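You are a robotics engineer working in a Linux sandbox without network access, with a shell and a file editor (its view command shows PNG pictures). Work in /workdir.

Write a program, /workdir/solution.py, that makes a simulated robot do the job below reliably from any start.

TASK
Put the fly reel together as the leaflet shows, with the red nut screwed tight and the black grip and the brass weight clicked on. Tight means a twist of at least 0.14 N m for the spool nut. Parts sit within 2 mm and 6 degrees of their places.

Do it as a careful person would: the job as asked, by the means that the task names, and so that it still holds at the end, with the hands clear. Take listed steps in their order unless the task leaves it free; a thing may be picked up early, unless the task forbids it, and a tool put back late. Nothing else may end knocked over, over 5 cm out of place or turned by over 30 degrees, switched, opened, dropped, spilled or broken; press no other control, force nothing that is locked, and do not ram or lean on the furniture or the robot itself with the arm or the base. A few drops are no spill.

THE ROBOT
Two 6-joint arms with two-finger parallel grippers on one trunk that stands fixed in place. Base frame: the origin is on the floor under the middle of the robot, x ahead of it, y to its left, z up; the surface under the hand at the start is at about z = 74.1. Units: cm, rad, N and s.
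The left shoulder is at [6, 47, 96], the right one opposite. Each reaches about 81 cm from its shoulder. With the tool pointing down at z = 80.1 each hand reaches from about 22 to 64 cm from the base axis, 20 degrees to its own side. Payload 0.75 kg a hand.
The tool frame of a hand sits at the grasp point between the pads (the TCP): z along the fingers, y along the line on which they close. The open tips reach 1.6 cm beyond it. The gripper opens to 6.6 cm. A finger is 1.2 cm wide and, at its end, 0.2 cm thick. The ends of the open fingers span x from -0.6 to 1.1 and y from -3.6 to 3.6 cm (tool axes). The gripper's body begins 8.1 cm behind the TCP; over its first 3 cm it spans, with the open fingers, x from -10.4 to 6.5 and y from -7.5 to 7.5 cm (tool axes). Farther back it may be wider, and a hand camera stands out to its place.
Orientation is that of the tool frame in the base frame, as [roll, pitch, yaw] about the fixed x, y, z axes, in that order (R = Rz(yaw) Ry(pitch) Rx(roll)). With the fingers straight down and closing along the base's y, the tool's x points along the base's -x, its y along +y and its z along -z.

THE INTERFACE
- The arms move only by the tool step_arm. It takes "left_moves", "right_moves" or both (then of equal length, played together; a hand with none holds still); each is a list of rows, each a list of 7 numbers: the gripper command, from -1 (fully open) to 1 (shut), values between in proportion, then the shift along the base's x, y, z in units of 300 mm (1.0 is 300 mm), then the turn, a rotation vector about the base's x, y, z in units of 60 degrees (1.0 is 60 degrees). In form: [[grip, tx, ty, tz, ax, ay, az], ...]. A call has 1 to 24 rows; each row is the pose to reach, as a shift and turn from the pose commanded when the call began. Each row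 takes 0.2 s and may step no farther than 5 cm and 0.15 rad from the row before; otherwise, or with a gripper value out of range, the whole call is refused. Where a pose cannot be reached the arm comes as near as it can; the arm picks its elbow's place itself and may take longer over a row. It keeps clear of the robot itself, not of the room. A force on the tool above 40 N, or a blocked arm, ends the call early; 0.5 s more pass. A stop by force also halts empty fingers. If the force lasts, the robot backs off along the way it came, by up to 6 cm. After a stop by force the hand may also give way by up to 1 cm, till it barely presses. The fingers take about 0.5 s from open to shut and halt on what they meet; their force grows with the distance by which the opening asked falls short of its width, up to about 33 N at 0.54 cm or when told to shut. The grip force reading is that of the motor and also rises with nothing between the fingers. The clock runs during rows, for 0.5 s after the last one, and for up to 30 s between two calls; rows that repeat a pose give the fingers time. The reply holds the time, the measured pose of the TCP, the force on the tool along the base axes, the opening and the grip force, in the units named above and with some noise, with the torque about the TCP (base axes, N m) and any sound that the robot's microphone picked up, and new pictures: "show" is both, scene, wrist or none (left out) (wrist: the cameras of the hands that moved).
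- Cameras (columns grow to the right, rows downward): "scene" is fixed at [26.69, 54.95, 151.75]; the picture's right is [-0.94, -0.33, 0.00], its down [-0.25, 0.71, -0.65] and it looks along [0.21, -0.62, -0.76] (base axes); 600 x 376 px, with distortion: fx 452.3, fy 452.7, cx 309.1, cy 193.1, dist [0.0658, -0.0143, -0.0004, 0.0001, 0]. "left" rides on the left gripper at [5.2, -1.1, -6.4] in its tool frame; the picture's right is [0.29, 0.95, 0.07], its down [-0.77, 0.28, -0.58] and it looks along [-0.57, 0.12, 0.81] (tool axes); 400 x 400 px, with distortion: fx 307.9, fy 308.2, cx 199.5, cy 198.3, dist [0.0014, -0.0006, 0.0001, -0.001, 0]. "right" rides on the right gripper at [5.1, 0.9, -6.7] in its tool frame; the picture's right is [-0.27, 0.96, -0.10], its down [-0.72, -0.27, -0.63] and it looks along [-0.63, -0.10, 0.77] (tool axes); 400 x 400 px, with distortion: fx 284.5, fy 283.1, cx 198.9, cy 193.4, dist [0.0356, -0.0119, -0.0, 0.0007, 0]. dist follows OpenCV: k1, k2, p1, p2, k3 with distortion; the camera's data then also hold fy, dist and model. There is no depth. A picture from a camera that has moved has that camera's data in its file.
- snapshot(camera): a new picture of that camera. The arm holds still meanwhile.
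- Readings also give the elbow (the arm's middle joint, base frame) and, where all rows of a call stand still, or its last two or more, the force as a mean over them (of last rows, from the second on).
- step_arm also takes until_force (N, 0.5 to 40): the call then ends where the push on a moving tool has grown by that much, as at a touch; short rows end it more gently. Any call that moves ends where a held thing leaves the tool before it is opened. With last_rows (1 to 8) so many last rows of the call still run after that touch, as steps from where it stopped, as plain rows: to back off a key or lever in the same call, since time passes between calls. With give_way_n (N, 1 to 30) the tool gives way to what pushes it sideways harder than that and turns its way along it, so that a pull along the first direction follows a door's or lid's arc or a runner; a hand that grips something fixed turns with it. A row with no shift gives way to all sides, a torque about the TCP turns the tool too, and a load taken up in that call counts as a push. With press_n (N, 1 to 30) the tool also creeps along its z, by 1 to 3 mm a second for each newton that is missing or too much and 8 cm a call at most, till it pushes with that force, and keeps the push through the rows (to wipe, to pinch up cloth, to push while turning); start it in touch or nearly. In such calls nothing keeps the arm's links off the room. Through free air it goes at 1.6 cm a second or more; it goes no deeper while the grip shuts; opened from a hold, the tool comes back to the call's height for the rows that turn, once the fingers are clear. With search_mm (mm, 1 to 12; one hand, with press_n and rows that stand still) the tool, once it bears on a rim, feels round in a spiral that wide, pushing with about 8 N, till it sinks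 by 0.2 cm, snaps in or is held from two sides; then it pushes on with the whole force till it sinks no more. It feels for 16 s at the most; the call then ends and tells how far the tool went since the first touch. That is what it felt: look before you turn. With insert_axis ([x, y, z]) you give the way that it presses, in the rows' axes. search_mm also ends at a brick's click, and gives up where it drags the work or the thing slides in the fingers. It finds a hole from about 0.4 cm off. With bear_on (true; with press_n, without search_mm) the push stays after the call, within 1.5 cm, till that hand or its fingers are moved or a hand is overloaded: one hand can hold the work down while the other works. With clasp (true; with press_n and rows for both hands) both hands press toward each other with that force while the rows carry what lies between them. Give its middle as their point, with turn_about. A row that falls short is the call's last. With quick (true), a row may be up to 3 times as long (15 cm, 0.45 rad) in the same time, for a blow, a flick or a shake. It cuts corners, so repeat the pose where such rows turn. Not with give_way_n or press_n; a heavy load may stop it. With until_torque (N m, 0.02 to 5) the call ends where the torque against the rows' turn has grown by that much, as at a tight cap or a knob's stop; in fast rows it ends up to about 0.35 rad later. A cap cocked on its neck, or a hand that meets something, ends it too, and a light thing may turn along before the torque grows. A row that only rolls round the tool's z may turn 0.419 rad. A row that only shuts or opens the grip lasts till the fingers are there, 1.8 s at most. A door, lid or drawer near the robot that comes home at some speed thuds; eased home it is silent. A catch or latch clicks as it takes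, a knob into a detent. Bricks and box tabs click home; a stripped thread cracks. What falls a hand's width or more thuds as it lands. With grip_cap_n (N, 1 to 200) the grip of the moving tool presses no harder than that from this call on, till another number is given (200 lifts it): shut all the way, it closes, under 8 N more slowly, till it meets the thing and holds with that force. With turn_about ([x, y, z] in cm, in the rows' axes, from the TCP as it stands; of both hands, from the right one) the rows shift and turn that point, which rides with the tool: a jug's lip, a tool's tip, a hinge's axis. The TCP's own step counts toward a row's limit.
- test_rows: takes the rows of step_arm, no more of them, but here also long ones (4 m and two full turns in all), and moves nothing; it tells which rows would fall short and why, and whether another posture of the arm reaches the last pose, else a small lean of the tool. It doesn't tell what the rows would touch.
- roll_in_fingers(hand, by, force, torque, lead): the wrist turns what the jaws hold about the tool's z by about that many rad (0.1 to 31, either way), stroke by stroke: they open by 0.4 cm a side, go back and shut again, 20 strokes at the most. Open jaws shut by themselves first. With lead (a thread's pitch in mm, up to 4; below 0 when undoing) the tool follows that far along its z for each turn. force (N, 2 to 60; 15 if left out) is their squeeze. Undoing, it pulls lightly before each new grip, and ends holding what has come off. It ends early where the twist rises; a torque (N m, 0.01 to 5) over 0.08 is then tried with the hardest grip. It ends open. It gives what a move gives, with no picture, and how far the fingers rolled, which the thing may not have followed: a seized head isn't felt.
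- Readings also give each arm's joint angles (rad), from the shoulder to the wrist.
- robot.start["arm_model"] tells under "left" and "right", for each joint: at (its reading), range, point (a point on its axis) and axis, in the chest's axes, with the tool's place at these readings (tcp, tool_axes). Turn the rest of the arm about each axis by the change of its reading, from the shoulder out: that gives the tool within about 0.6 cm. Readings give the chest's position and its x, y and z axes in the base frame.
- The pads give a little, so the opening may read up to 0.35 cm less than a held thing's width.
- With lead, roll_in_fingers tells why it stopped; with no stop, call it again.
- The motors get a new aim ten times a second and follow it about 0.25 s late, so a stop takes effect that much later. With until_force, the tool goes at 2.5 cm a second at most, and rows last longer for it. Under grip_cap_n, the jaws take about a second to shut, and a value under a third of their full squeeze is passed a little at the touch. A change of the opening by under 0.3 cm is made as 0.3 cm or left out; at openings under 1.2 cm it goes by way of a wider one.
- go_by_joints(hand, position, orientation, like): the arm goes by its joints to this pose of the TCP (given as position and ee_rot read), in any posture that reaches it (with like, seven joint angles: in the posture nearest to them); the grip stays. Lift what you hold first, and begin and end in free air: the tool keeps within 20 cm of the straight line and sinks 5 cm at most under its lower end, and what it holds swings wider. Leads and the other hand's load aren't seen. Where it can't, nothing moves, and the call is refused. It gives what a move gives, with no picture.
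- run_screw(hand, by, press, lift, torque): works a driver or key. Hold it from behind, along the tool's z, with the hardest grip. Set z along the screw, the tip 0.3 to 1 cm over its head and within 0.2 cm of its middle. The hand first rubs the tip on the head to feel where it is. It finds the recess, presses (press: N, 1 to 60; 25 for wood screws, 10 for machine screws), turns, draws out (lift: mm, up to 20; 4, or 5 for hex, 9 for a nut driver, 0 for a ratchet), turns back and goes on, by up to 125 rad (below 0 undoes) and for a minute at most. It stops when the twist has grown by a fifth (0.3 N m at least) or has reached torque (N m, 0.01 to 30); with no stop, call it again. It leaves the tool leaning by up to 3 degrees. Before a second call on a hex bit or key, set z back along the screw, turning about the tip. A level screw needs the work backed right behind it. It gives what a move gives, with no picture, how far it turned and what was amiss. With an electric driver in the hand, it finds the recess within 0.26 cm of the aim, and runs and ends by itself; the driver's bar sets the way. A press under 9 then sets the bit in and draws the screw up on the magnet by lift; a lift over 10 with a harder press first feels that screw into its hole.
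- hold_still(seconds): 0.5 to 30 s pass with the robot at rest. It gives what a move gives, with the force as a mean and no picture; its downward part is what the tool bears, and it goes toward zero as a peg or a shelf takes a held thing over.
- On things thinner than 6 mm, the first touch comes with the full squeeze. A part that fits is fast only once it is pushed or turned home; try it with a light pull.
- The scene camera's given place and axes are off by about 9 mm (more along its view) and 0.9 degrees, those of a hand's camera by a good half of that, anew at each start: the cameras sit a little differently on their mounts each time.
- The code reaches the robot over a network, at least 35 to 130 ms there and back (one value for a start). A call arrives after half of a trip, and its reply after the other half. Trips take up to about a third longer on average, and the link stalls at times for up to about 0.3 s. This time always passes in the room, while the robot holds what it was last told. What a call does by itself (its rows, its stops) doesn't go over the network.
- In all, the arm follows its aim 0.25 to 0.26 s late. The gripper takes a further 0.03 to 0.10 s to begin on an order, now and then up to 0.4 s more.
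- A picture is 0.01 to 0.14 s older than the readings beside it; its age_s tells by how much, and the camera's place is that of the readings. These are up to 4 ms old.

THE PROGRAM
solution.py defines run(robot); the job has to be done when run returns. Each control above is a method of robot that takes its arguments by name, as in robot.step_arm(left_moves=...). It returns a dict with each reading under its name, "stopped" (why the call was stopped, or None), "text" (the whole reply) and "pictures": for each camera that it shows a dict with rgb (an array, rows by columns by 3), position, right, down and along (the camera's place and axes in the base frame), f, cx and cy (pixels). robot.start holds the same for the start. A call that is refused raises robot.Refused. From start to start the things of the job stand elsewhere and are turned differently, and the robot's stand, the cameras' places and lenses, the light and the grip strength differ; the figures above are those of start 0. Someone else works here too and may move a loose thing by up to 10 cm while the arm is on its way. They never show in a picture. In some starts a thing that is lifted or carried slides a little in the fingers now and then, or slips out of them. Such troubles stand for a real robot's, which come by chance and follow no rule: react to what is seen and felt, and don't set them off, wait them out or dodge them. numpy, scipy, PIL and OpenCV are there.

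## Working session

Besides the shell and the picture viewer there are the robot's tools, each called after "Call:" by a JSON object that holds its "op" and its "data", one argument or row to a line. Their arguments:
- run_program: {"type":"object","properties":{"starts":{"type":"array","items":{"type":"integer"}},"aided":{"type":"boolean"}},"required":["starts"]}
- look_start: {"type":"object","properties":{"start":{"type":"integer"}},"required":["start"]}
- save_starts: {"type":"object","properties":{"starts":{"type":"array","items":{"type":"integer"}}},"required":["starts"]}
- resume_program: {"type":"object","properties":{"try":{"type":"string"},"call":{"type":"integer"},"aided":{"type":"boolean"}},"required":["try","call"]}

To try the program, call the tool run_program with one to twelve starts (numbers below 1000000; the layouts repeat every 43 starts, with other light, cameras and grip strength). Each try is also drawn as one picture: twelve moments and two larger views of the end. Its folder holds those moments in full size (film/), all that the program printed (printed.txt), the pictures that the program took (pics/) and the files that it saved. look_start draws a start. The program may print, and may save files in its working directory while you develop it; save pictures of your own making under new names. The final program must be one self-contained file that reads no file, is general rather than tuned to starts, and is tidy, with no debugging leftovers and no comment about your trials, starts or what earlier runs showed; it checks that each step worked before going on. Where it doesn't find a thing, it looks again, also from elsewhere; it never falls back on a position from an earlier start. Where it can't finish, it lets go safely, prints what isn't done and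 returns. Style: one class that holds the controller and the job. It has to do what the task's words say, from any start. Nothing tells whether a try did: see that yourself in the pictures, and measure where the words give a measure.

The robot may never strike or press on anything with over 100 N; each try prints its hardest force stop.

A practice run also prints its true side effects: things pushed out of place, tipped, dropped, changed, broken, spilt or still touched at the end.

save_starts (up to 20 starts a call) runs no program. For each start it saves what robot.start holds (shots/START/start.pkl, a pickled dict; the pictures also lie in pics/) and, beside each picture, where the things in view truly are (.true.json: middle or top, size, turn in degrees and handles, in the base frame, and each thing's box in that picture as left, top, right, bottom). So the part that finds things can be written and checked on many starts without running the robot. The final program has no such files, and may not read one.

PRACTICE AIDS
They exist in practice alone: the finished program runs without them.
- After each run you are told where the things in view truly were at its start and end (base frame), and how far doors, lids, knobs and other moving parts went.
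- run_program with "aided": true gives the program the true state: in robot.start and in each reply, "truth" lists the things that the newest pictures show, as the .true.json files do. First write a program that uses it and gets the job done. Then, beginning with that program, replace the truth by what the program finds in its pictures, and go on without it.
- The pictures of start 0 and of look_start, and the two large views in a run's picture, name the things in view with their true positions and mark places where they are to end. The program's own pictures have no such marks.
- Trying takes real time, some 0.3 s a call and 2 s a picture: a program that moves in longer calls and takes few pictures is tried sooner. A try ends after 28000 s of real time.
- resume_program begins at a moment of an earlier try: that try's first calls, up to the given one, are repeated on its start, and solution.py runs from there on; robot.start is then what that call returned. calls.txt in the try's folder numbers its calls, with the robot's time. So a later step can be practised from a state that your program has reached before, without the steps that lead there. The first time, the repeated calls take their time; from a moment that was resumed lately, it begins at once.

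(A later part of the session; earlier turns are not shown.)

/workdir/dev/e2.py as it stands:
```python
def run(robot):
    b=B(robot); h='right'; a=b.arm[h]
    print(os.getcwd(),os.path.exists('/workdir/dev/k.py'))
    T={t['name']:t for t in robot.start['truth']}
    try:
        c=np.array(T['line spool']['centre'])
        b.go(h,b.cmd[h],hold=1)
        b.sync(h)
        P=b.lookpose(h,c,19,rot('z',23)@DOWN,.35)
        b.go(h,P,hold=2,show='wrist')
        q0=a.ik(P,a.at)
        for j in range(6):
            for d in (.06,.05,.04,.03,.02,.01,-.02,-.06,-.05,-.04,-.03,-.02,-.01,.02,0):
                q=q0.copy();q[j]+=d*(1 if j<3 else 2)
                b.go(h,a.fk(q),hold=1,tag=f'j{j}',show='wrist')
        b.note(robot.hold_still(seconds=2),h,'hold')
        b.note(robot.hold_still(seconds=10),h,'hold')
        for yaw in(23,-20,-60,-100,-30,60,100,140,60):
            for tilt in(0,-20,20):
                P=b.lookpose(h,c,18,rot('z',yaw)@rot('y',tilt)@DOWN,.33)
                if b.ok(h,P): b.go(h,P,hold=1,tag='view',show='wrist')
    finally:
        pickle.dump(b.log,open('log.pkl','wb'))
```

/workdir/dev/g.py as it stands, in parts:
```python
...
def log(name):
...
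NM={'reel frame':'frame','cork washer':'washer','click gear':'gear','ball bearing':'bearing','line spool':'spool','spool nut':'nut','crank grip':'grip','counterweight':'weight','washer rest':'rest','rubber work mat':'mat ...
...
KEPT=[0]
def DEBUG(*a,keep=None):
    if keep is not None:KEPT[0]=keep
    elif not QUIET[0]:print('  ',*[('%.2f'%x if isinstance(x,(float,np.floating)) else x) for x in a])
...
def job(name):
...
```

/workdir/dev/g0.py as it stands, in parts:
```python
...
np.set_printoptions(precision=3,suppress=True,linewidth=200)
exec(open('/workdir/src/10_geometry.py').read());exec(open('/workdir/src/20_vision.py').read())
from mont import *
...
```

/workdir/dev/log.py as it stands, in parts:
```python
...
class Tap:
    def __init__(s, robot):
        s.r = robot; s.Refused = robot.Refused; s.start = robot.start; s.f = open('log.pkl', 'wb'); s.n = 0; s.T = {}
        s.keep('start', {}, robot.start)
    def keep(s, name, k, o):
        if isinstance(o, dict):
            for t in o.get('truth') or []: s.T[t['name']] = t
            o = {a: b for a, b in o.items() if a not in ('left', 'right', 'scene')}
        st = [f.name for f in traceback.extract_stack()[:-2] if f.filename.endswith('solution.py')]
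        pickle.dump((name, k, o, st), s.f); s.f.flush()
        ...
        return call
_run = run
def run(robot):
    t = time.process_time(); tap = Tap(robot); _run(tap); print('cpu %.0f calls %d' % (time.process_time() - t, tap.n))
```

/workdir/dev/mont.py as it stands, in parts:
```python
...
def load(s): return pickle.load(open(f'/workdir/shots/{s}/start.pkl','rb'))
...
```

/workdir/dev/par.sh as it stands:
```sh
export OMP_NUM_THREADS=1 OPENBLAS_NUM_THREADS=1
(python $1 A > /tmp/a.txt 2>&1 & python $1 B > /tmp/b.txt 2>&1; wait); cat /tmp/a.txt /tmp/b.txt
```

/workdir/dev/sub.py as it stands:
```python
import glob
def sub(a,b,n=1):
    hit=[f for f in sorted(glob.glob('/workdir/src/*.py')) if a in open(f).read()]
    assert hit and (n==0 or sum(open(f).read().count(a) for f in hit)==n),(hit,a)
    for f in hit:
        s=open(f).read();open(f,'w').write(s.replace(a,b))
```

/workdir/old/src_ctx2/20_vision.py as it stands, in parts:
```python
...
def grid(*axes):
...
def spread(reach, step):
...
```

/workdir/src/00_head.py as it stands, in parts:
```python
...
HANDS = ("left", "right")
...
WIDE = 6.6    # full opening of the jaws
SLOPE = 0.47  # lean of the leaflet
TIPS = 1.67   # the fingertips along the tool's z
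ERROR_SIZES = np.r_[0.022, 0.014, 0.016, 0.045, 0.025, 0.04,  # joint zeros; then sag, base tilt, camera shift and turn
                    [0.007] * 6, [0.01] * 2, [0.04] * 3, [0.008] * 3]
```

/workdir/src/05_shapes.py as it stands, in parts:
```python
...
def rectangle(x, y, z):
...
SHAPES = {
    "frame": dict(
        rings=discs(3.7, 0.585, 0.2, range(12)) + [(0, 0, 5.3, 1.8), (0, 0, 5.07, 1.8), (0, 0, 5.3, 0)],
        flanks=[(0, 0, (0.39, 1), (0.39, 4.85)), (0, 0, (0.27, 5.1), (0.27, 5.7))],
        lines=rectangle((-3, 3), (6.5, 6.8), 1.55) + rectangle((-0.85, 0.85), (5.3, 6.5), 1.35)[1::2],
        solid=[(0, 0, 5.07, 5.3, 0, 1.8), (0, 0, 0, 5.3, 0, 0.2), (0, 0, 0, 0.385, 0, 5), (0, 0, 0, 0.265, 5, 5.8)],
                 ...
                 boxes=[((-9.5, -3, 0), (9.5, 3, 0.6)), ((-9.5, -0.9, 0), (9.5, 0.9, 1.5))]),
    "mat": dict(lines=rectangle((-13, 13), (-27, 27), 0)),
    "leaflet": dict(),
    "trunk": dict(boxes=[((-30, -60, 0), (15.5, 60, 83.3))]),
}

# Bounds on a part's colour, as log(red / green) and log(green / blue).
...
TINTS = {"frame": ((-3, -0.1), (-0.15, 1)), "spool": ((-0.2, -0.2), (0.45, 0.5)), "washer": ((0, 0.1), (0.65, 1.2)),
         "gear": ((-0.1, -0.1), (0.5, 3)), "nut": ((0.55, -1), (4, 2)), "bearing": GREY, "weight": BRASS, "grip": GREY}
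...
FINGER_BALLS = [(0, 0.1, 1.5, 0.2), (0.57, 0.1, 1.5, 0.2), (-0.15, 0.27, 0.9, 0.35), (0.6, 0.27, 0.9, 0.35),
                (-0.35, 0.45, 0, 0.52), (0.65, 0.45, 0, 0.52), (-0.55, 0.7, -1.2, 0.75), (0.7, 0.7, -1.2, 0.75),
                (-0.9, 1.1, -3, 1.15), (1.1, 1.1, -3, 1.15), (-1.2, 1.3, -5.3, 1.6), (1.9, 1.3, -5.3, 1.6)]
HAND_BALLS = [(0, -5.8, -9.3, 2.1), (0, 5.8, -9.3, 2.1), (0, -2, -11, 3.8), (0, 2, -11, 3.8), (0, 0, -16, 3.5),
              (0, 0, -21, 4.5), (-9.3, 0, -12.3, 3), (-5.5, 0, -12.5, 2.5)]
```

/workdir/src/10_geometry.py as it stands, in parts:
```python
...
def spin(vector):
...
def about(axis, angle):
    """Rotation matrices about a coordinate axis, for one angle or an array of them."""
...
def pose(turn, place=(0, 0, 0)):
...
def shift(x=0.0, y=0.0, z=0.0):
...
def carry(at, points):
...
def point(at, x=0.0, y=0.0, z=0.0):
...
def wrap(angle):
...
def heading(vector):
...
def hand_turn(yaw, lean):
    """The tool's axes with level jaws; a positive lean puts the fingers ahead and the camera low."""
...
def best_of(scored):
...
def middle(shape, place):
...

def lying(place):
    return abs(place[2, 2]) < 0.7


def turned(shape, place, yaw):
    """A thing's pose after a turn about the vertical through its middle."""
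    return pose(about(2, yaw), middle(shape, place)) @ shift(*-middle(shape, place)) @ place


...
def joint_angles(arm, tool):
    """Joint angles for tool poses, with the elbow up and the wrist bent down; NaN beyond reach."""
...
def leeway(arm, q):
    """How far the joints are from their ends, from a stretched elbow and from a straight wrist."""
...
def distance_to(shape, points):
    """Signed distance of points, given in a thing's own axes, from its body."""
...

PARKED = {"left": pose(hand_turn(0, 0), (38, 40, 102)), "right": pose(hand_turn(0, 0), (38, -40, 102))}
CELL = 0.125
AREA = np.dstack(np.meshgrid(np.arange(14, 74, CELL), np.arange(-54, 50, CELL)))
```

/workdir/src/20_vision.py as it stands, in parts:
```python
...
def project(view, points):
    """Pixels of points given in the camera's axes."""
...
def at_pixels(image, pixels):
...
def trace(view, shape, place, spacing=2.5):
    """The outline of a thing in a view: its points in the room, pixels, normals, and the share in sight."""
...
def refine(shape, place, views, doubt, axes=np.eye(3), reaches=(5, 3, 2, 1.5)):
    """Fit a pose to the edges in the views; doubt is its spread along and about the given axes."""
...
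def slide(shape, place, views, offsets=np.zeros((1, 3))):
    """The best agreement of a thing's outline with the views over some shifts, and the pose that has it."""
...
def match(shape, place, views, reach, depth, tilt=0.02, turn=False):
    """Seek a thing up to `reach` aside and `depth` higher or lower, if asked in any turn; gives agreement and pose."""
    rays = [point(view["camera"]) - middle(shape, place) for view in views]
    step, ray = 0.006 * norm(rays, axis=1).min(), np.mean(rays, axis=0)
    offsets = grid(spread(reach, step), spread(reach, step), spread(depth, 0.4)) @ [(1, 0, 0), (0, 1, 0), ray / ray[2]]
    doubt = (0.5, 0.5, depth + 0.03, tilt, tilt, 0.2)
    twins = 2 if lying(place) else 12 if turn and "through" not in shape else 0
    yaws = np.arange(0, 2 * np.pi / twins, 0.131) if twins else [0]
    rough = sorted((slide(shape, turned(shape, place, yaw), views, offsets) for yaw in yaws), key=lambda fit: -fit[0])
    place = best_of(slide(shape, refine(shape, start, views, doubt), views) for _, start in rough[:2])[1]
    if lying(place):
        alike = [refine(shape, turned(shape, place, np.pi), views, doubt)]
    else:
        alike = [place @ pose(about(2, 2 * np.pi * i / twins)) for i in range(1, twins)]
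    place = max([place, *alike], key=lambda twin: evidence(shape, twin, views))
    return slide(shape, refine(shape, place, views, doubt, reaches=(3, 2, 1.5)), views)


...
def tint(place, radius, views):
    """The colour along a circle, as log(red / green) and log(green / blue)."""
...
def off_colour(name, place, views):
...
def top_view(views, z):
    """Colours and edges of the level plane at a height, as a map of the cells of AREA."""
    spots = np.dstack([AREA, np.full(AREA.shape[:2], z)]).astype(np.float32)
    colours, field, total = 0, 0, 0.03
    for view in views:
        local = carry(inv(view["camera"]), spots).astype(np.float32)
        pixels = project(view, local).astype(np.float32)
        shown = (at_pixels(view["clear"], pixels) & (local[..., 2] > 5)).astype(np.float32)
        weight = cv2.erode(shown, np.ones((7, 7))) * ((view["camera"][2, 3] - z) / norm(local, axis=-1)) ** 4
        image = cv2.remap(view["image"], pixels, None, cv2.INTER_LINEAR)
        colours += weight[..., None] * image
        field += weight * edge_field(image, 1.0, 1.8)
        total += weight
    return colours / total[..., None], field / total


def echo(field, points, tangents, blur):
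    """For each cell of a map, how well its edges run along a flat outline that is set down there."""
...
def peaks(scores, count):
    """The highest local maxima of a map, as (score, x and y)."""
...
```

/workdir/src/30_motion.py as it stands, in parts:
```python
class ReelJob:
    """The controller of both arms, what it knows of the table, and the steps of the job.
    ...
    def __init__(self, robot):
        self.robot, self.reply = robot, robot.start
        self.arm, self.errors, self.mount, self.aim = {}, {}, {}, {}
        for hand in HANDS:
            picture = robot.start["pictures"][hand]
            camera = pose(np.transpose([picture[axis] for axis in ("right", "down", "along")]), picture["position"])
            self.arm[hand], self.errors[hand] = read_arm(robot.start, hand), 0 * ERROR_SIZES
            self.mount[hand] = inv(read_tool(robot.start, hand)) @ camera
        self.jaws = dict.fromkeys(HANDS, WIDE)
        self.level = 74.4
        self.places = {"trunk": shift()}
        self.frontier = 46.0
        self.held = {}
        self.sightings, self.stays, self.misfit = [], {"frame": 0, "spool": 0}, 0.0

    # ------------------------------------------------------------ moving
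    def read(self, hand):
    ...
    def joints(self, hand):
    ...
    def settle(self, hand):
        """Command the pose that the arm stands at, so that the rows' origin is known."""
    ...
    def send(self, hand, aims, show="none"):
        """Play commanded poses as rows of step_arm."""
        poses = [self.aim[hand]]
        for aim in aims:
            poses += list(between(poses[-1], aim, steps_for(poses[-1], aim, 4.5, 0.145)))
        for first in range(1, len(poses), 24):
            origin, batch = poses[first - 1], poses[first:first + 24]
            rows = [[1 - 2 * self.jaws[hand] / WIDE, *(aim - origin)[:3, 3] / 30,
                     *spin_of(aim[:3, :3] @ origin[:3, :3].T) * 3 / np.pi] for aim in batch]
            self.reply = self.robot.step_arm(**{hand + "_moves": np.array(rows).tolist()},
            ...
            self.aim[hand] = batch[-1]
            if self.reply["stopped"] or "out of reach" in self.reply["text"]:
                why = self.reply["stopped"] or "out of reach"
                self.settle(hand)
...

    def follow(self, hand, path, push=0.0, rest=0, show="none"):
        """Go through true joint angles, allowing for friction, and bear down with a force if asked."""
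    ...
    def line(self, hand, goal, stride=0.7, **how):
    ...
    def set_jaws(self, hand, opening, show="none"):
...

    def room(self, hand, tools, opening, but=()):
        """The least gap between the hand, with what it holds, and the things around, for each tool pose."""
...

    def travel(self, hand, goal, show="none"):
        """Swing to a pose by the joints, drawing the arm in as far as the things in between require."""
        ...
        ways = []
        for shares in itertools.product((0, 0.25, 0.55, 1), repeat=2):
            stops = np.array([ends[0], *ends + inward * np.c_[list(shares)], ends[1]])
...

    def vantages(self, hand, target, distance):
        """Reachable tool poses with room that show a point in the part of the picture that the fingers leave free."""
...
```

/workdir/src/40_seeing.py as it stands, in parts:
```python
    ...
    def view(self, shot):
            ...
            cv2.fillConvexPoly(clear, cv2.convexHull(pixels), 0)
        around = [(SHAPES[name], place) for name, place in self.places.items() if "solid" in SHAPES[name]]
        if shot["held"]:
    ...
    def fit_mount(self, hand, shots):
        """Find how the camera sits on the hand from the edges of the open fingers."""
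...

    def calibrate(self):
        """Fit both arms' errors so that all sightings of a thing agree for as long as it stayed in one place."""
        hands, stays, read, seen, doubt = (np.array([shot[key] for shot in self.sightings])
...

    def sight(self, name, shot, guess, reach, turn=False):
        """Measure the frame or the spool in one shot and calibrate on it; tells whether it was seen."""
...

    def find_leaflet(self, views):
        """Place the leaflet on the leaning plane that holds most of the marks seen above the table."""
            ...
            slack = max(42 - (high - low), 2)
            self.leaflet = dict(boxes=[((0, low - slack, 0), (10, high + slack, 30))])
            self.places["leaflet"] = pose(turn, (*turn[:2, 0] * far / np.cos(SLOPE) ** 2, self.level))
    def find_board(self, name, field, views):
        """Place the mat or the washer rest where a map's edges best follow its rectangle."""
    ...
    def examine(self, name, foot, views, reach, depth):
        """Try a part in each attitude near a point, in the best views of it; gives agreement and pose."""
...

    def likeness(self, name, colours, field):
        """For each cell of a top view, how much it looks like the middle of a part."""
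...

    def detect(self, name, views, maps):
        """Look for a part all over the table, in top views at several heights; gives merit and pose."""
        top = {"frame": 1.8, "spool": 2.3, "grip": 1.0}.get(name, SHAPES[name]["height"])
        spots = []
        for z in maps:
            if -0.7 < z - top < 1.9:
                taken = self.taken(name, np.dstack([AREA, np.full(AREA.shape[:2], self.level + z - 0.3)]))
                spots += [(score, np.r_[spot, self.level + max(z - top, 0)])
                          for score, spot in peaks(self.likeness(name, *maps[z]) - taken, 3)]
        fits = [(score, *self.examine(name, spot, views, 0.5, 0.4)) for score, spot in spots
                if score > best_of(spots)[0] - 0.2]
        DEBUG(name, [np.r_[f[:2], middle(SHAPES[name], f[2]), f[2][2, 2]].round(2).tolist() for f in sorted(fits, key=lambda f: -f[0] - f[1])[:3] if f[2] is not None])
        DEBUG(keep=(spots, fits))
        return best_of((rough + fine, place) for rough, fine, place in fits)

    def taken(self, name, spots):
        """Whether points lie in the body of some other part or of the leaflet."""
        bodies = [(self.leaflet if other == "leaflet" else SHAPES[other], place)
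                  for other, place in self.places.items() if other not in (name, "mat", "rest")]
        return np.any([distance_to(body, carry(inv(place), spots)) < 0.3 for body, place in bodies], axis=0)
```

```bash
cd /workdir/dev && python - <<'E'
from sub import sub
sub('''    "mat": dict(lines=rectangle((-13, 13), (-27, 27), 0)),
    "leaflet": dict(),
    "trunk": dict(boxes=[((-30, -60, 0), (15.5, 60, 83.3))]),
}
''','''    "mat": dict(lines=rectangle((-13, 13), (-27, 27), 0), boxes=[((-99, -99, -9), (99, 99, 0))]),
    "trunk": dict(boxes=[((-30, -60, 0), (TRUNK_FRONT, 60, TRUNK_TOP))]),
}

# The parts in the leaflet's order, each with its peg: what bears the peg, the peg's x there,
# the height of its tip, and that of the part's foot when it is home.
PEGS = {"washer": ("frame", 0, 5.8, 0.4), "gear": ("frame", 0, 5.8, 0.8), "bearing": ("frame", 0, 5.8, 1.3),
        "spool": ("frame", 0, 5.8, 1.35), "nut": ("spool", 0, 4.45, 3.7), "grip": ("spool", 3.6, 4.2, 2.4),
        "weight": ("spool", -3.6, 3.1, 2.4)}
''')
sub('''TIPS = 1.67   # the fingertips along the tool's z
''','''TIPS = 1.67   # the fingertips along the tool's z
TRUNK_FRONT, TRUNK_TOP = 16.5, 84.5
''')
sub('''def lying(place):
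    return abs(place[2, 2]) < 0.7
''','''def half_height(shape, upright):
    """How high a resting part's middle lies, given the vertical share of its axis."""
    return shape["height"] / 2 if abs(upright) > 0.7 else shape["width"] / 2


def underside(shape, place):
    return middle(shape, place) - (0, 0, half_height(shape, place[2, 2]))


def lying(place):
    return abs(place[2, 2]) < 0.7
''')
sub('''def turned(shape, place, yaw):
    """A thing's pose after a turn about the vertical through its middle."""
    return pose(about(2, yaw), middle(shape, place)) @ shift(*-middle(shape, place)) @ place
''','''def turned(place, turn, centre):
    """A pose after a rotation about a point in the room."""
    return pose(turn, centre) @ shift(*-centre) @ place


def aligned(place, axis, towards, centre):
    """A pose after the small rotation about a point that brings an axis into another direction."""
    return turned(place, spin(np.cross(axis, towards)), centre)


def beyond(value, limit):
    return np.maximum(value - limit, 0)
''')
sub('''    rough = sorted((slide(shape, turned(shape, place, yaw), views, offsets) for yaw in yaws), key=lambda fit: -fit[0])
''','''    rough = [slide(shape, start, views, offsets) for start in turned(place, about(2, yaws), middle(shape, place))]
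    rough.sort(key=lambda fit: -fit[0])
''')
sub('turned(shape, place, np.pi)','turned(place, about(2, np.pi), middle(shape, place))')
sub('''PARKED = {''','''PINCH = shift(0.28, 0, 1.3)  # where the fingertips hold a part, in the tool's axes
PARKED = {''')
sub('''    colours, field, total = 0, 0, 0.03
    for view in views:
        local = carry(inv(view["camera"]), spots).astype(np.float32)
        pixels = project(view, local).astype(np.float32)
        shown = (at_pixels(view["clear"], pixels) & (local[..., 2] > 5)).astype(np.float32)
        weight = cv2.erode(shown, np.ones((7, 7))) * ((view["camera"][2, 3] - z) / norm(local, axis=-1)) ** 4
''','''    colours, field, total = 0.02, 0, 1e-4
    for view in views:
        eye, local = point(view["camera"]), carry(inv(view["camera"]), spots).astype(np.float32)
        pixels = project(view, local).astype(np.float32)
        shown = at_pixels(view["clear"], pixels) & (local[..., 2] > 5)
        shown &= AREA[..., 0] + (eye[0] - AREA[..., 0]) * (TRUNK_TOP - z) / (eye[2] - z) > TRUNK_FRONT
        weight = cv2.erode(shown.astype(np.float32), np.ones((7, 7))) * ((eye[2] - z) / norm(local, axis=-1)) ** 4
''')
sub('''    return colours / total[..., None], field / total
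''','''    return colours / total[..., None], field / (total + 0.03)
''')
open('/workdir/src/20_vision.py','a').write('''
def greenest(views, z):
    """Where the green frame stands on a level, by its colour alone."""
    red, green, blue = np.moveaxis(top_view(views, z + 0.8)[0], -1, 0)
    share = np.clip((green - np.maximum(red, (red + blue) / 2)) / (green + 10) - 0.15, 0, 0.15) * (blue > 0.8 * red)
    return shift(*peaks(cv2.GaussianBlur(share, (0, 0), 3 / CELL), 1)[0][1], z)


def likeness(name, colours, field):
    """For each cell of a top view, how much it looks like the middle of a part."""
    radius, circle = SHAPES[name]["radius"], about(2, np.arange(100) * np.pi / 50)
    colour = -np.diff(np.log(cv2.GaussianBlur(colours, (0, 0), 0.35 * radius / CELL) + 8), axis=2)
    scores = echo(field, radius * circle[..., 0], circle[..., 1], 0.12)
    if name == "grip":
        dark = cv2.morphologyEx(np.log(colours.mean(2) + 8), cv2.MORPH_BLACKHAT, np.ones((25, 25)))
        dark = cv2.morphologyEx(dark.clip(0, 1), cv2.MORPH_TOPHAT, np.ones((25, 25)))
        scores += 0.7 * cv2.GaussianBlur(dark, (0, 0), 0.5 / CELL)
    return scores - norm(colour - np.clip(colour, *TINTS[name]), axis=2)


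def pins_told_apart(place, views):
    """The spool's pose with the yellower pin, the brass one, on its -x side."""
    return max(place, place @ pose(about(2, np.pi)), key=lambda twin: tint(twin @ shift(-3.6, 0, 2.3), 0.5, views)[1])

''')
s=open('/workdir/src/30_motion.py').read()
s=s.replace('''        self.level = 74.4
        self.places = {"trunk": shift()}
        self.frontier = 46.0
        self.held = {}
        self.sightings, self.stays, self.misfit = [], {"frame": 0, "spool": 0}, 0.0
''','''        self.level = 74.4                  # height of the mat, until it is measured
        self.shapes = dict(SHAPES)
        self.places = {"trunk": shift()}   # poses of the things that are not in a hand
        self.held = {}                     # hand: name of a part and its pose in the tool's axes
        self.built = []                    # the parts that are on their pegs
        self.mistaken = []                 # name and spot, where a close look did not show that part
        self.sightings, self.misfit = [], 0.0
        self.setbacks, self.dice = 0, np.random.default_rng(0)
''')
a=s.index('    def room(');b=s.index('    def travel(')
s=s[:a]+'''    def gaps(self, points, but=()):
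        """How far points are from the nearest thing; until the leaflet is found, all that lies far ahead counts."""
        gaps = [distance_to(self.shapes[name], carry(inv(place), points))
                for name, place in self.places.items() if name not in but]
        if "leaflet" not in self.places:
            front, rise = max(self.places.get("frame", shift())[0, 3] + 7, 46), points[..., 2] - self.level
            gaps.append(np.maximum((front - points[..., 0]) * np.cos(SLOPE) + rise * np.sin(SLOPE), rise - 27))
        return np.min(gaps, axis=0)

    def room(self, hand, tools, opening=WIDE, but=()):
        """For each tool pose, the gaps around the balls that stand for the hand and for what it holds."""
        finger = np.array(FINGER_BALLS) + (0, opening / 2, 0, 0)
        balls = [*finger, *finger * (1, -1, 1, 1), *HAND_BALLS, (*point(self.mount[hand], z=-2), 2.2)]
        if hand in self.held:
            name, grasp = self.held[hand]
            radius = SHAPES[name]["radius"]
            rim = about(2, np.arange(8) * np.pi / 4) @ (0.75 * radius, 0, 0.2 * radius)
            balls += [(*spot, 0.4 * radius) for spot in carry(grasp, rim) if name not in but]
        balls = np.array(balls)
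        return self.gaps(carry(tools, balls[:, :3]), but) - balls[:, 3]

'''+s[b:]
s=s.replace('(0, 0.25, 0.55, 1)','(0, 0.12, 0.3, 0.6, 1)')
a=s.index('    def vantages(')
s=s[:a]+'''    def lower(self, hand, goal, stride):
        """Go straight down to a pose in steps; gives how far above it something holds the tool up, or zero."""
        height = (self.tool(hand) - goal)[2, 3]
        for step in np.linspace(height, 0, int(abs(height) / stride) + 2)[1:]:
            self.line(hand, shift(z=step) @ goal, 0.6 * stride)
            height = (self.tool(hand) - goal)[2, 3]
            DEBUG('lower', step, (self.tool(hand) - shift(z=step) @ goal)[:3, 3], self.reply[hand + "_contact_force"])
            if height > step + 0.25:
                return height
        return 0.0

    def press(self, hand, goal, most):
        """Push down towards a pose, harder whenever the tool stalls; gives how far above it the tool ends."""
        force = 7.0
        for _ in range(40):
            height = (self.tool(hand) - goal)[2, 3]
            if force > most or height < -0.6:
                break
            self.line(hand, shift(z=height) @ goal, push=force, rest=1)
            DEBUG('press', force, (self.tool(hand) - goal)[:3, 3], self.reply[hand + "_contact_force"])
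            force += 4 * (height - (self.tool(hand) - goal)[2, 3] < 0.2)
        return (self.tool(hand) - goal)[2, 3]

    def reaches(self, spot):
        """How far a point is from each shoulder, seen from above."""
        return np.array([norm((spot - self.arm[hand]["shoulder"])[..., :2], axis=-1) for hand in HANDS])

'''
s=s.replace('''"out of reach" in self.reply["text"]:
                why = self.reply["stopped"] or "out of reach"''','''"short by" in self.reply["text"]:
                why = self.reply["stopped"] or "it fell short"''')
open('/workdir/src/30_motion.py','w').write(s)

s=open('/workdir/src/40_seeing.py').read()
s=s.replace('if "solid" in SHAPES[name]]','if "solid" in self.shapes[name]]')
a=s.index('    def calibrate(');head=s[:a]
cal=s[a:s.index('    def sight(')].replace('all sightings of a thing','all sightings of the frame')
leaf=s[s.index('    def find_leaflet('):s.index('    def likeness(')].replace('self.leaflet = ','self.shapes["leaflet"] = ')
open('/workdir/src/40_seeing.py','w').write(head+cal+'''    def sight(self, shot):
        """Measure the frame in one shot and calibrate on it; where that fits badly, the frame was moved."""
        shape, view = SHAPES["frame"], self.view(shot)
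        score, place = match(shape, greenest([view], self.level), [view], 2.4, 2.4, 0.1, turn=True)
        share, seen = trace(view, shape, place)[3], inv(view["camera"]) @ place
        if score < 0.52 or share < 0.5:
            DEBUG('frame not seen', score, share)
            return
        stay = self.sightings[-1]["stay"] if self.sightings else 0
        doubt = (0.02 + norm(point(seen)) ** 2 / 40000) / share ** 2
        self.sightings.append(dict(shot, stay=stay, seen=seen, doubt=doubt, score=score))
        misfit, errors = self.calibrate()
        DEBUG('frame', shot["hand"], stay, score, share, misfit - self.misfit, point(place - self.places["frame"]))
        if misfit > self.misfit + 25 and norm(point(place - self.places["frame"])) > 0.8:
            self.sightings[-1]["stay"] += 1
            misfit, errors = self.calibrate()
        self.misfit, self.errors = misfit, errors
        self.places["frame"] = self.view(shot)["camera"] @ seen
        self.level = self.places["frame"][2, 3]

    def review(self):
        """Measure each sighting again, starting from the best one of its stay, and calibrate anew."""
        for shot in self.sightings:
            best = best_of((other["score"] - 3 * other["doubt"], other)
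                           for other in self.sightings if other["stay"] == shot["stay"])[1]
            view, guess = self.view(shot), self.view(best)["camera"] @ best["seen"]
            shot["seen"] = inv(view["camera"]) @ match(SHAPES["frame"], guess, [view], 0.3, 0.4, 0.1)[1]
        self.misfit, self.errors = self.calibrate()
        views = [self.view(shot) for shot in self.sightings[-4:] if shot["stay"] == self.sightings[-1]["stay"]]
        guess = views[-1]["camera"] @ views[-1]["seen"]
        self.places["frame"] = match(SHAPES["frame"], guess, views, 0.2, 0.1, turn=True)[1]
        self.level = self.places["frame"][2, 3]

    def vantages(self, hand, target, distance):
        """Reachable tool poses with room that show a point in the part of the picture that the fingers leave free."""
        yaw, lean = grid(spread(3, 0.25), spread(0.6, 0.15)).T
        tools = pose(hand_turn(yaw, lean), target) @ shift(*-point(self.mount[hand], 0, -0.22 * distance, distance))
        q, rays = joint_angles(self.arm[hand], tools), point(tools @ self.mount[hand]) - target
        good = (leeway(self.arm[hand], q) > 0.05) & (self.room(hand, tools).min(-1) > 2.5)
        good &= (tools[:, 2, 3] > self.level + 8.5) & (rays[:, 2] > 0.5 * distance)
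        good &= target[0] + rays[:, 0] / rays[:, 2] * (TRUNK_TOP - target[2]) > TRUNK_FRONT + 1
        return dict(tool=tools[good], q=q[good], yaw=yaw[good], lean=lean[good], ray=rays[good] / distance)

    def look_from(self, hand, vantages, costs):
        if not len(costs):
            raise RuntimeError(f"the {hand} hand has no place to look from")
        self.jaws[hand] = WIDE
        self.travel(hand, vantages["tool"][self.jittered(costs).argmin()], "wrist")
        return self.shot(hand)

    def look_at(self, target, count=2, distance=17):
        """Close shots of a point from different sides, by the hand that is better placed."""
        options = {hand: self.vantages(hand, target, distance) for hand in HANDS}
        hand = min(HANDS, key=lambda hand: norm(point(self.tool(hand)) - target) - 2 * min(len(options[hand]["q"]), 25))
        vantages, shots = options[hand], []
        costs = 2 * (1 - vantages["ray"][:, 2])
        for _ in range(count):
            shots.append(self.look_from(hand, vantages, costs + 0.3 * norm(vantages["q"] - self.joints(hand), axis=1)))
            ray = (point(self.tool(hand) @ self.mount[hand]) - target) / distance
            costs = costs + 4 * beyond(0.6, norm(vantages["ray"] - ray, axis=1))
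        return shots

    def jittered(self, costs):
        """Costs with some chance added after a setback, so that the next try goes another way."""
        return costs + 0.4 * self.setbacks * self.dice.random(np.shape(costs))

    def inside_mat(self, spots):
        """How far points lie within the mat's edge."""
        return ((13, 27) - np.abs(carry(inv(self.places["mat"]), spots)[..., :2])).min(-1)

    def even(self, spot, radius):
        """Whether a thing of some radius lies level at a spot, not across the mat's edge."""
        return "mat" in self.places and not -radius < self.inside_mat(spot)[0] < radius / 3

'''+leaf+'''    def detect(self, name, views, maps):
        """Look for a part all over the table, in top views at several heights; gives its pose, or None."""
        top, spots = {"spool": 2.3, "grip": 1.0}.get(name, SHAPES[name]["height"]), []
        for z in (z for z in maps if -0.7 < z - top < 1.9):
            for score, spot in peaks(likeness(name, *maps[z]), 50):
                column = np.c_[[spot] * 2, self.level + np.array([0.1, 1.7])]
                score -= 0.5 * beyond(2, self.gaps(column, but=("mat", "rest", "trunk")).min())
                score -= 0.25 * sum(other == name and norm(wrong[:2] - spot) < 2 for other, wrong in self.mistaken)
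                spots.append((score, np.r_[spot, self.level + max(z - top, 0)]))
        spots.sort(key=lambda entry: -entry[0])
        fits = [(score, *self.examine(name, spot, views, 0.5, 0.4)) for score, spot in spots[:8]
                if score > spots[0][0] - 0.2]
        DEBUG(name, [np.r_[f[:2], middle(SHAPES[name], f[2]), f[2][2, 2]].round(2).tolist() for f in sorted(fits, key=lambda f: -f[0] - f[1])[:3] if f[2] is not None])
        DEBUG(keep=(spots, fits))
        return best_of((rough + fine, place) for rough, fine, place in fits)[1]

    def scan(self):
        """Shots of the whole table from above."""
        shots = []
        for hand, side in zip(HANDS, (1, -1)):
            for x, y in (24, 34), (39, 34), (54, 34), (54, 19), (54, 4), (39, 4), (24, 4), (24, 19), (39, 19):
                vantages = self.vantages(hand, np.array([x, side * y, self.level]), 30)
                costs = np.abs(vantages["yaw"]) + 3 * np.abs(vantages["lean"] - (x - 69) / 100)
                shots.append(self.look_from(hand, vantages, costs))
        return shots

    def take_stock(self, shots):
        """Find the furniture and all loose parts in the shots of a scan."""
        loose = [name for name in ("spool", "gear", "washer", "nut", "bearing", "weight", "grip") if name not in self.built]
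        self.places = {name: place for name, place in self.places.items() if name not in loose}
        views = [self.view(shot) for shot in shots]
        maps = {z: top_view(views, self.level + z) for z in (0.3, 1.1, 2.1)}
        self.find_leaflet(views)
        for name in "mat", "rest":
            self.find_board(name, maps[0.3][1], views)
        for name in loose:
            place = self.detect(name, [self.view(shot) for shot in shots], maps)
            if place is not None:
                self.places[name] = place
                DEBUG(check=(name, place))

    def seat(self, name, above=0.0):
        """A part's pose on its peg."""
        base, x, _, home = PEGS[name]
        return self.places[base] @ shift(x, 0, home + above)

    def note(self, name, place):
        """Keep a thing's new pose; what is already put together moves as one."""
        reel = ["frame", *self.built]
        moved = shift(*point(place - self.places.get(name, place)))
        self.places.update({other: moved @ self.places[other] for other in reel if name in reel}, **{name: place})
        self.places.update({other: self.seat(other) for other in self.built if PEGS[other][0] == "spool"})

    def track(self, name, shots, reach=0.8, turn=False):
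        """Measure a thing anew near its known pose; gives how far its middle lies from there."""
        shape, known, views = SHAPES[name], self.places[name], [self.view(shot) for shot in shots]
        score, place = match(shape, known, views, reach, 0.3, 0.005, turn)
        DEBUG('track', name, score, [round(trace(v, shape, place)[3], 2) for v in views], middle(shape, place - known), check=(name, place))
        if score < SEEN:
            raise RuntimeError(f"the {name} is not where it was")
        self.note(name, pins_told_apart(place, views) if turn and name == "spool" else place)
        return middle(shape, place - known)

    def locate(self, name):
        """Look closely at a loose part; where it is not, search the table again."""
        shape = SHAPES[name]
        if name not in self.places:
            self.take_stock(self.scan())
        if name not in self.places:
            raise RuntimeError(f"the {name} is nowhere to be seen")
        foot = underside(shape, self.places[name])
        shots = self.look_at(middle(shape, self.places[name]), 2 + lying(self.places[name]), 16 + shape["radius"])
        views = [self.view(shot) for shot in shots]
        score, place = self.examine(name, foot, views, 1.2, 0.5)
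        DEBUG('locate', name, score, check=(name, place))
        if score < SEEN:
            self.mistaken.append((name, foot))
            del self.places[name]
            raise RuntimeError(f"the {name} is not where it seemed to be")
        self.places[name] = pins_told_apart(place, views) if name == "spool" else place

    def find_reel(self):
        """Look at the reel as far as it is built; where it is not, search the table for it."""
        name = "spool" if "spool" in self.built else "frame"
        try:
            self.track(name, self.look_at(point(self.places[name]), 2, 22), 2.5, turn=True)
        except RuntimeError:
            views, height = [self.view(shot) for shot in self.scan()], self.places[name][2, 3]
            spot = point(greenest(views, height))
            if name == "spool":
                spot[:2] = peaks(likeness(name, *top_view(views, height + 2.3)), 1)[0][1]
            self.note(name, pose(self.places[name][:3, :3], spot))
            self.track(name, self.look_at(spot, 2, 22), 2.5, turn=True)

    def gauge(self, name):
        """Look at a part's peg; gives how far above its seat the part is there, or None if it is not on it."""
        shape, (base, _, tip, home) = SHAPES[name], PEGS[name]
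        shots = self.look_at(point(self.seat(name, shape["height"])), 2, 16 + shape["radius"])
        self.places[name], loose = self.seat(name), self.places.get(name)
        try:
            self.track(base, shots, turn=base == "spool")
        finally:
            del self.places[name]
        views = [self.view(shot) for shot in shots]
        starts = self.seat(name) @ pose(about(2, np.arange(0, 0.5, 0.131) if name == "spool" else [0]))
        place = best_of(slide(shape, start @ shift(z=z), views, grid(spread(0.1, 0.1), spread(0.1, 0.1), [0]))
                        for start in starts for z in np.arange(0, tip - home, 0.2))[1]
        score, place = match(shape, place, views, 0.1, 0.2, 0.05, turn=name == "spool")
        off = point(inv(self.seat(name)) @ place)
        DEBUG('gauge', name, score, off, np.degrees(place[:2, 2]), off_colour(name, place, views), check=(name, place))
        if score - off_colour(name, place, views) < SEEN or norm(off[:2]) > 0.35:
            if loose is not None:
                self.places[name] = loose
            return None
        self.places[name] = place
        return off[2]

''')
sub('''TRUNK_FRONT, TRUNK_TOP = 16.5, 84.5
''','''SEEN = 0.36   # the least agreement of an outline with a picture that counts as seeing a thing
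TRUNK_FRONT, TRUNK_TOP = 16.5, 84.5
''')
E
cat > ../src/50_handling.py <<'E'
    # ------------------------------------------------------------ planning

    def awkwardness(self, hand, tools, opening, name):
        """What it costs to take or leave a part at tool poses: little leeway, little room, much lean."""
        arm, costs = self.arm[hand], np.full(tools.shape[:-2], np.inf)
        free = np.min([leeway(arm, joint_angles(arm, at))
                       for at in (tools, tools @ shift(z=-6), shift(z=8) @ tools)], axis=0)
        slant = np.arccos(np.clip(-tools[..., 2, 2], -1, 1))
        good = (free > 0.06) & (slant < 0.8)
        gaps = self.room(hand, tools[good], opening, but=("mat", name))
        body = self.room(hand, tools[good], opening, but=set(self.places) - {"trunk", "leaflet"} | {name}).min(-1)
        costs[good] = (4 * beyond(0.35, free[good]) + 1.5 * slant[good] + (beyond(1, gaps) ** 2).sum(-1)
                       + 30 * beyond(0, gaps.min(-1)) + beyond(1.5, body) ** 2)
        return costs

    def plan(self, name, foot, tilt=0.0, leans=spread(0.77, 0.11), facing=None):
        """The cheapest way to bring a loose part onto a point with its axis at a tilt: cost, hand and two tool poses."""
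        shape, place, plans = SHAPES[name], self.places[name], []
        axis, circle = place[:3, 2], np.arange(-12, 12) * np.pi / 12
        yaw, lean = grid(heading(axis) + np.array([0, np.pi]) if lying(place) else circle, leans).T
        now = np.arctan2(axis[0] * np.cos(yaw) + axis[1] * np.sin(yaw), axis[2])
        hold = point(place, z=shape["hold"] if axis[2] > -0.7 else shape["height"] - shape["hold"])
        takes = pose(hand_turn(yaw, lean + tilt - now), hold) @ inv(PINCH)
        spins = np.zeros((1, 24)) + circle + (0 if facing is None else facing - heading(place[:, 0]))
        leaves = pose(hand_turn(yaw[:, None] + spins, lean[:, None]), foot + (0, 0, half_height(shape, np.cos(tilt))))
        leaves = leaves @ pose(np.eye(3), -middle(shape, inv(takes) @ place))[:, None]
        costs = 0.05 * np.abs(wrap(spins)) + 0 * yaw[:, None] + (facing is not None) * np.abs(circle) ** 0.5
        if name == "spool":
            costs += 2 * (takes[:, None, :3, 1] @ place[:3, 0]) ** 4
        for hand in HANDS:
            total = costs + self.jittered(self.awkwardness(hand, takes, shape["width"] + 2, name))[:, None]
            rows = np.isfinite(total[:, 0])
            total[rows] += self.awkwardness(hand, leaves[rows], shape["width"] + 1.2, name)
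            take, leave = np.unravel_index(total.argmin(), total.shape)
            plans.append((total[take, leave], hand, takes[take], leaves[take, leave]))
        return min(plans, key=lambda plan: plan[0])

    def free_spots(self, name, start):
        """Points on the mat for a thing that is now at the start, with their costs; the start itself comes last."""
        spots = np.vstack([carry(self.places["mat"], grid(spread(11, 1), spread(25, 1), [0])), start])
        radius, reaches = SHAPES[name]["radius"], self.reaches(spots)
        main = reaches.min(0) if name == "frame" else reaches[self.reaches(point(self.places["frame"])).argmin()]
        other = reaches.max(0) if name == "frame" else reaches[reaches[:, -1].argmin()]
        gaps = self.gaps(spots + (0, 0, 0.15), but=("mat", name)) - radius
        costs = (beyond(main, 53) + 0.2 * beyond(other, 55) + beyond(other, 66) + beyond(29, spots[:, 0])
                 + beyond(4, gaps) ** 2 + 30 * beyond(2.2, gaps) + beyond(3 + radius / 2, self.inside_mat(spots)) ** 2
                 + 0.05 * norm(spots - start, axis=1))
        return spots, costs

    def plan_move(self, name):
        """A way to set a loose thing down where it is easier to reach, and nearer to upright."""
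        spots, costs = self.free_spots(name, point(self.places[name]))
        costs[-1], plans = np.inf, []
        facing = heading(self.places[name][:, 0]) if name == "frame" else None
        tilts = [0] if self.places[name][2, 2] > 0.7 else [0, np.pi / 2, -np.pi / 2, np.pi]
        for _ in range(4):
            best = costs.argmin()
            for tilt in tilts:
                cost, *way = self.plan(name, spots[best], tilt, facing=facing)
                plans.append((cost + costs[best] + 4 * abs(tilt), *way))
            costs[norm(spots - spots[best], axis=1) < 4] = np.inf
        return min(plans, key=lambda plan: plan[0])

    # ------------------------------------------------------------ handling

    def grasp(self, hand, name):
        """Shut the jaws on a part, which centres it between them."""
        shape, width = SHAPES[name], self.set_jaws(hand, 0)
        DEBUG('grasp', name, width, self.reply[hand + "_gripper_force"])
        if abs(width - shape["width"]) > 0.35:
            raise RuntimeError(f"the fingers missed the {name}")
        grasp = inv(self.tool(hand)) @ self.places.pop(name)
        hold = point(grasp, z=shape["hold"])
        self.held[hand] = name, shift(y=-hold[1]) @ aligned(grasp, grasp[:3, 2], grasp[:3, 2] * (1, 0, 1), hold)

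    def pick(self, hand, name, tool):
        """Close in on a loose part along the fingers, measuring it on the way, and lift it."""
        self.jaws[hand] = SHAPES[name]["width"] + 2
        self.travel(hand, tool @ shift(z=-6), "wrist")
        shots = []
        for back in 2.5, 0:
            shots.append(self.shot(hand))
            tool = shift(*self.track(name, shots)) @ tool
            self.line(hand, tool @ shift(z=-back), show="wrist")
        tool = shift(*self.track(name, [shots[-1], self.shot(hand)], 0.3)) @ tool
        for _ in range(2):
            if norm(point(tool - self.tool(hand))) > 0.13:
                self.line(hand, tool)
        DEBUG('pick', point(self.tool(hand) - tool))
        self.grasp(hand, name)
        self.line(hand, shift(z=4) @ self.tool(hand), 1.0)

    def inspect(self, hand):
        """Measure in the last picture how the held part sits in the fingers, where it may have slid."""
        (name, grasp), tool, views = self.held[hand], self.tool(hand), [self.view(self.shot(hand))]
        shape, axes = SHAPES[name], tool[:3, :3]
        if abs(self.reply[hand + "_grip_width"] - shape["width"]) > 0.6:
            raise RuntimeError(f"the {name} has slipped")
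        offsets, hold = grid(spread(0.7, 0.05), [0], spread(0.5, 0.1)) @ axes.T, point(tool @ grasp, z=shape["hold"])
        swung = turned(tool @ grasp, spin(np.outer(spread(0.2, 0.1), axes[:, 1])), hold)
        starts = [tool @ grasp, best_of(slide(shape, start, views, offsets) for start in swung)[1]]
        stayed, slid = (slide(shape, refine(shape, start, views, (0.2, 0.03, 0.1, 0.01, 0.05, 0.05), axes), views)
                        for start in starts)
        score, place = slid if slid[0] > stayed[0] + 0.08 else stayed
        DEBUG('inspect', name, stayed[0], slid[0], point(inv(tool) @ place - grasp), np.degrees((inv(tool) @ place - grasp)[:3, 2]), check=(name, place))
        if score > SEEN:
            self.held[hand] = name, inv(tool) @ place

    def holding_at(self, hand, goal):
        """The nearest tool pose that has the held part's foot and axis on those of a pose."""
        tool, grasp = self.tool(hand), self.held[hand][1]
        part = tool @ grasp
        return shift(*point(goal - part)) @ aligned(tool, part[:3, 2], goal[:3, 2], point(part))

    def withdraw(self, hand):
        """Draw the fingers back the way they point."""
        self.line(hand, self.tool(hand) @ shift(z=-6), 1.0)

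    def release(self, hand):
        """Ease off and open the jaws just enough to leave the held part where it is."""
        name, grasp = self.held.pop(hand)
        self.line(hand, self.tool(hand))
        self.places[name] = self.tool(hand) @ grasp
        self.set_jaws(hand, SHAPES[name]["width"] + 1.3)

    def set_down(self, hand, tool):
        """Carry the held part to a tool pose on the table and leave it there."""
        self.travel(hand, shift(z=4) @ tool, "wrist")
        name, planned = self.held[hand]
        self.inspect(hand)
        if (tool @ planned)[2, 2] > 0.7:
            tool = self.holding_at(hand, shift(*point(tool @ planned)))
        self.line(hand, shift(z=0.8) @ tool)
        self.lower(hand, shift(z=-1.2) @ tool, 0.22)
        self.release(hand)
        self.withdraw(hand)

    def move(self, name):
        cost, hand, take, leave = self.plan_move(name)
        DEBUG('move', name, cost, hand, point(take), take[:3, 2], point(leave), leave[:3, 2])
        if cost > 60:
            raise RuntimeError(f"no hand can get at the {name}")
        self.pick(hand, name, take)
        self.set_down(hand, leave)

    def fetch(self, name):
        """Bring a loose part to just above its peg, by way of the mat if need be; gives the hand that holds it."""
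        base, _, tip, home = PEGS[name]
        leans = spread(0.66, 0.11) if name in ("washer", "gear", "spool") else [0]
        facing = heading(self.places["frame"][:, 0]) if name == "spool" else None
        for _ in range(5):
            self.locate(name)
            cost, hand, take, leave = self.plan(name, point(self.seat(name)), 0, leans, facing)
            DEBUG('plan', name, cost, hand, point(take), take[:3, 2], point(leave), leave[:3, 2])
            if cost < 15:
                break
            self.move(name)
        else:
            raise RuntimeError(f"no hand can bring the {name} to its place")
        above = shift(z=tip - home + 3) @ leave
        if name == "spool":  # once in the hand, it hides the frame from the camera
            self.travel(hand, above, "wrist")
            self.track(base, [self.shot(hand)])
        self.pick(hand, name, take)
        self.travel(hand, above, "wrist")
        return hand

    def line_up(self, hand):
        """From the last picture and a nearer one, centre the held part just above the tip of its peg."""
        name = self.held[hand][0]
        base, _, tip, home = PEGS[name]
        for gap, show in (0.9, "wrist"), (0.35, "none"):
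            self.inspect(hand)
            if name != "spool":
                self.track(base, [self.shot(hand)])
            self.line(hand, self.holding_at(hand, self.seat(name, tip - home + gap)), show=show)

    def thread(self, hand, until):
        """Slide the held part down its peg to a height above its seat, circling a little where it catches."""
        name = self.held[hand][0]
        _, _, tip, home = PEGS[name]
        for _ in range(3):
            self.line_up(hand)
            goal = self.holding_at(hand, self.seat(name, until))
            for radius in 0.12, 0.2, 0.28, 0:
                height = self.lower(hand, goal, 0.3)
                if not height:
                    return
                steps = np.arange(1, 21)
                sizes = radius * np.minimum(np.minimum(steps / 5, (20 - steps) / 4), 1)
                offsets = np.c_[sizes * np.cos(steps), sizes * np.sin(steps), np.linspace(height - 0.2, height - 0.4, 20)]
                self.follow(hand, joint_angles(self.arm[hand], pose(np.eye(3), offsets) @ goal))
            self.line(hand, shift(z=tip - home - until + 2) @ goal, show="wrist")
        raise RuntimeError(f"the {name} does not go onto its peg")

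    def push_home(self, name, height):
        """Press on top of a part that is on its peg, with the fingertips astride the spindle or shut."""
        opening = 1.1 if name == "bearing" else 0
        top = point(self.seat(name, SHAPES[name]["height"]))
        tools = pose(hand_turn(spread(3, 0.25), 0), top) @ shift(-0.25, 0, -TIPS)
        costs = np.array([self.awkwardness(hand, tools, opening + 1, name)
                          + 0.3 * norm(np.nan_to_num(joint_angles(self.arm[hand], tools)) - self.joints(hand), axis=1)
                          for hand in HANDS])
        side, best = np.unravel_index(self.jittered(costs).argmin(), costs.shape)
        hand, tool = HANDS[side], tools[best]
        self.jaws[hand] = 2.5 * opening
        self.travel(hand, shift(z=height + 5) @ tool)
        self.line(hand, shift(z=height + 1) @ tool, show="wrist")
        self.track(PEGS[name][0], [self.shot(hand)])
        tool = shift(*point(self.seat(name, SHAPES[name]["height"])) - top) @ tool
        self.line(hand, shift(z=height + 0.5) @ tool)
        self.set_jaws(hand, opening)
        self.lower(hand, shift(z=-0.3) @ tool, 0.25)
        height = self.press(hand, tool, 31)
        self.line(hand, shift(z=0.4) @ self.tool(hand))
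        self.set_jaws(hand, 2.5 * opening)
        self.withdraw(hand)
        return height

    def twist(self, hand, angle, push=0.0, show="none"):
        """Turn the hand clockwise about the spindle; gives the torque against that."""
        angles = np.linspace(0, -angle, int(abs(angle) / 0.14) + 2)[1:]
        tool, axis = self.tool(hand), point(self.seat("nut"))
        if hand in self.held:
            tool = self.holding_at(hand, shift(*axis[:2], point(tool @ self.held[hand][1])[2]))
        self.follow(hand, joint_angles(self.arm[hand], turned(tool, about(2, angles), axis)), push, 2 * bool(push), show)
        DEBUG('twist', angle, self.joints(hand)[5], point(self.tool(hand)), self.reply[hand + "_contact_force"], self.reply[hand + "_moment"])
        return self.reply[hand + "_moment"][2]

    def stroke(self, hand):
        """Turn the held nut as far as the wrist goes; tells whether it came tight on the way."""
        while self.joints(hand)[5] < 2.2:
            if self.twist(hand, 0.55, 7) > 0.14 and max(self.twist(hand, 0.03, 13) for _ in range(4)) > 0.2:
                return True
        return False

    def caught(self, hand):
        """Whether a light pull on the held nut takes the reel along."""
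        self.line(hand, self.tool(hand), show="wrist")
        self.track("spool", [self.shot(hand)])
        start, places = self.tool(hand), dict(self.places)
        self.line(hand, shift(z=0.6) @ start, show="wrist")
        rise = self.track("spool", [self.shot(hand)])[2]
        self.places = places
        if rise > 0.25:
            self.line(hand, start, 0.2)
        return rise > 0.25

    def start_nut(self, hand):
        """Set the held nut on the spindle's end and turn it until the thread has taken it."""
        for _ in range(4):
            self.twist(hand, -2.6 - self.joints(hand)[5], show="wrist")
            self.line_up(hand)
            self.lower(hand, self.holding_at(hand, self.seat("nut")), 0.2)
            self.stroke(hand)
            if self.caught(hand):
                return
            self.line(hand, shift(z=1.5) @ self.tool(hand))
        raise RuntimeError("the thread does not take the nut")

    def tighten(self, hand):
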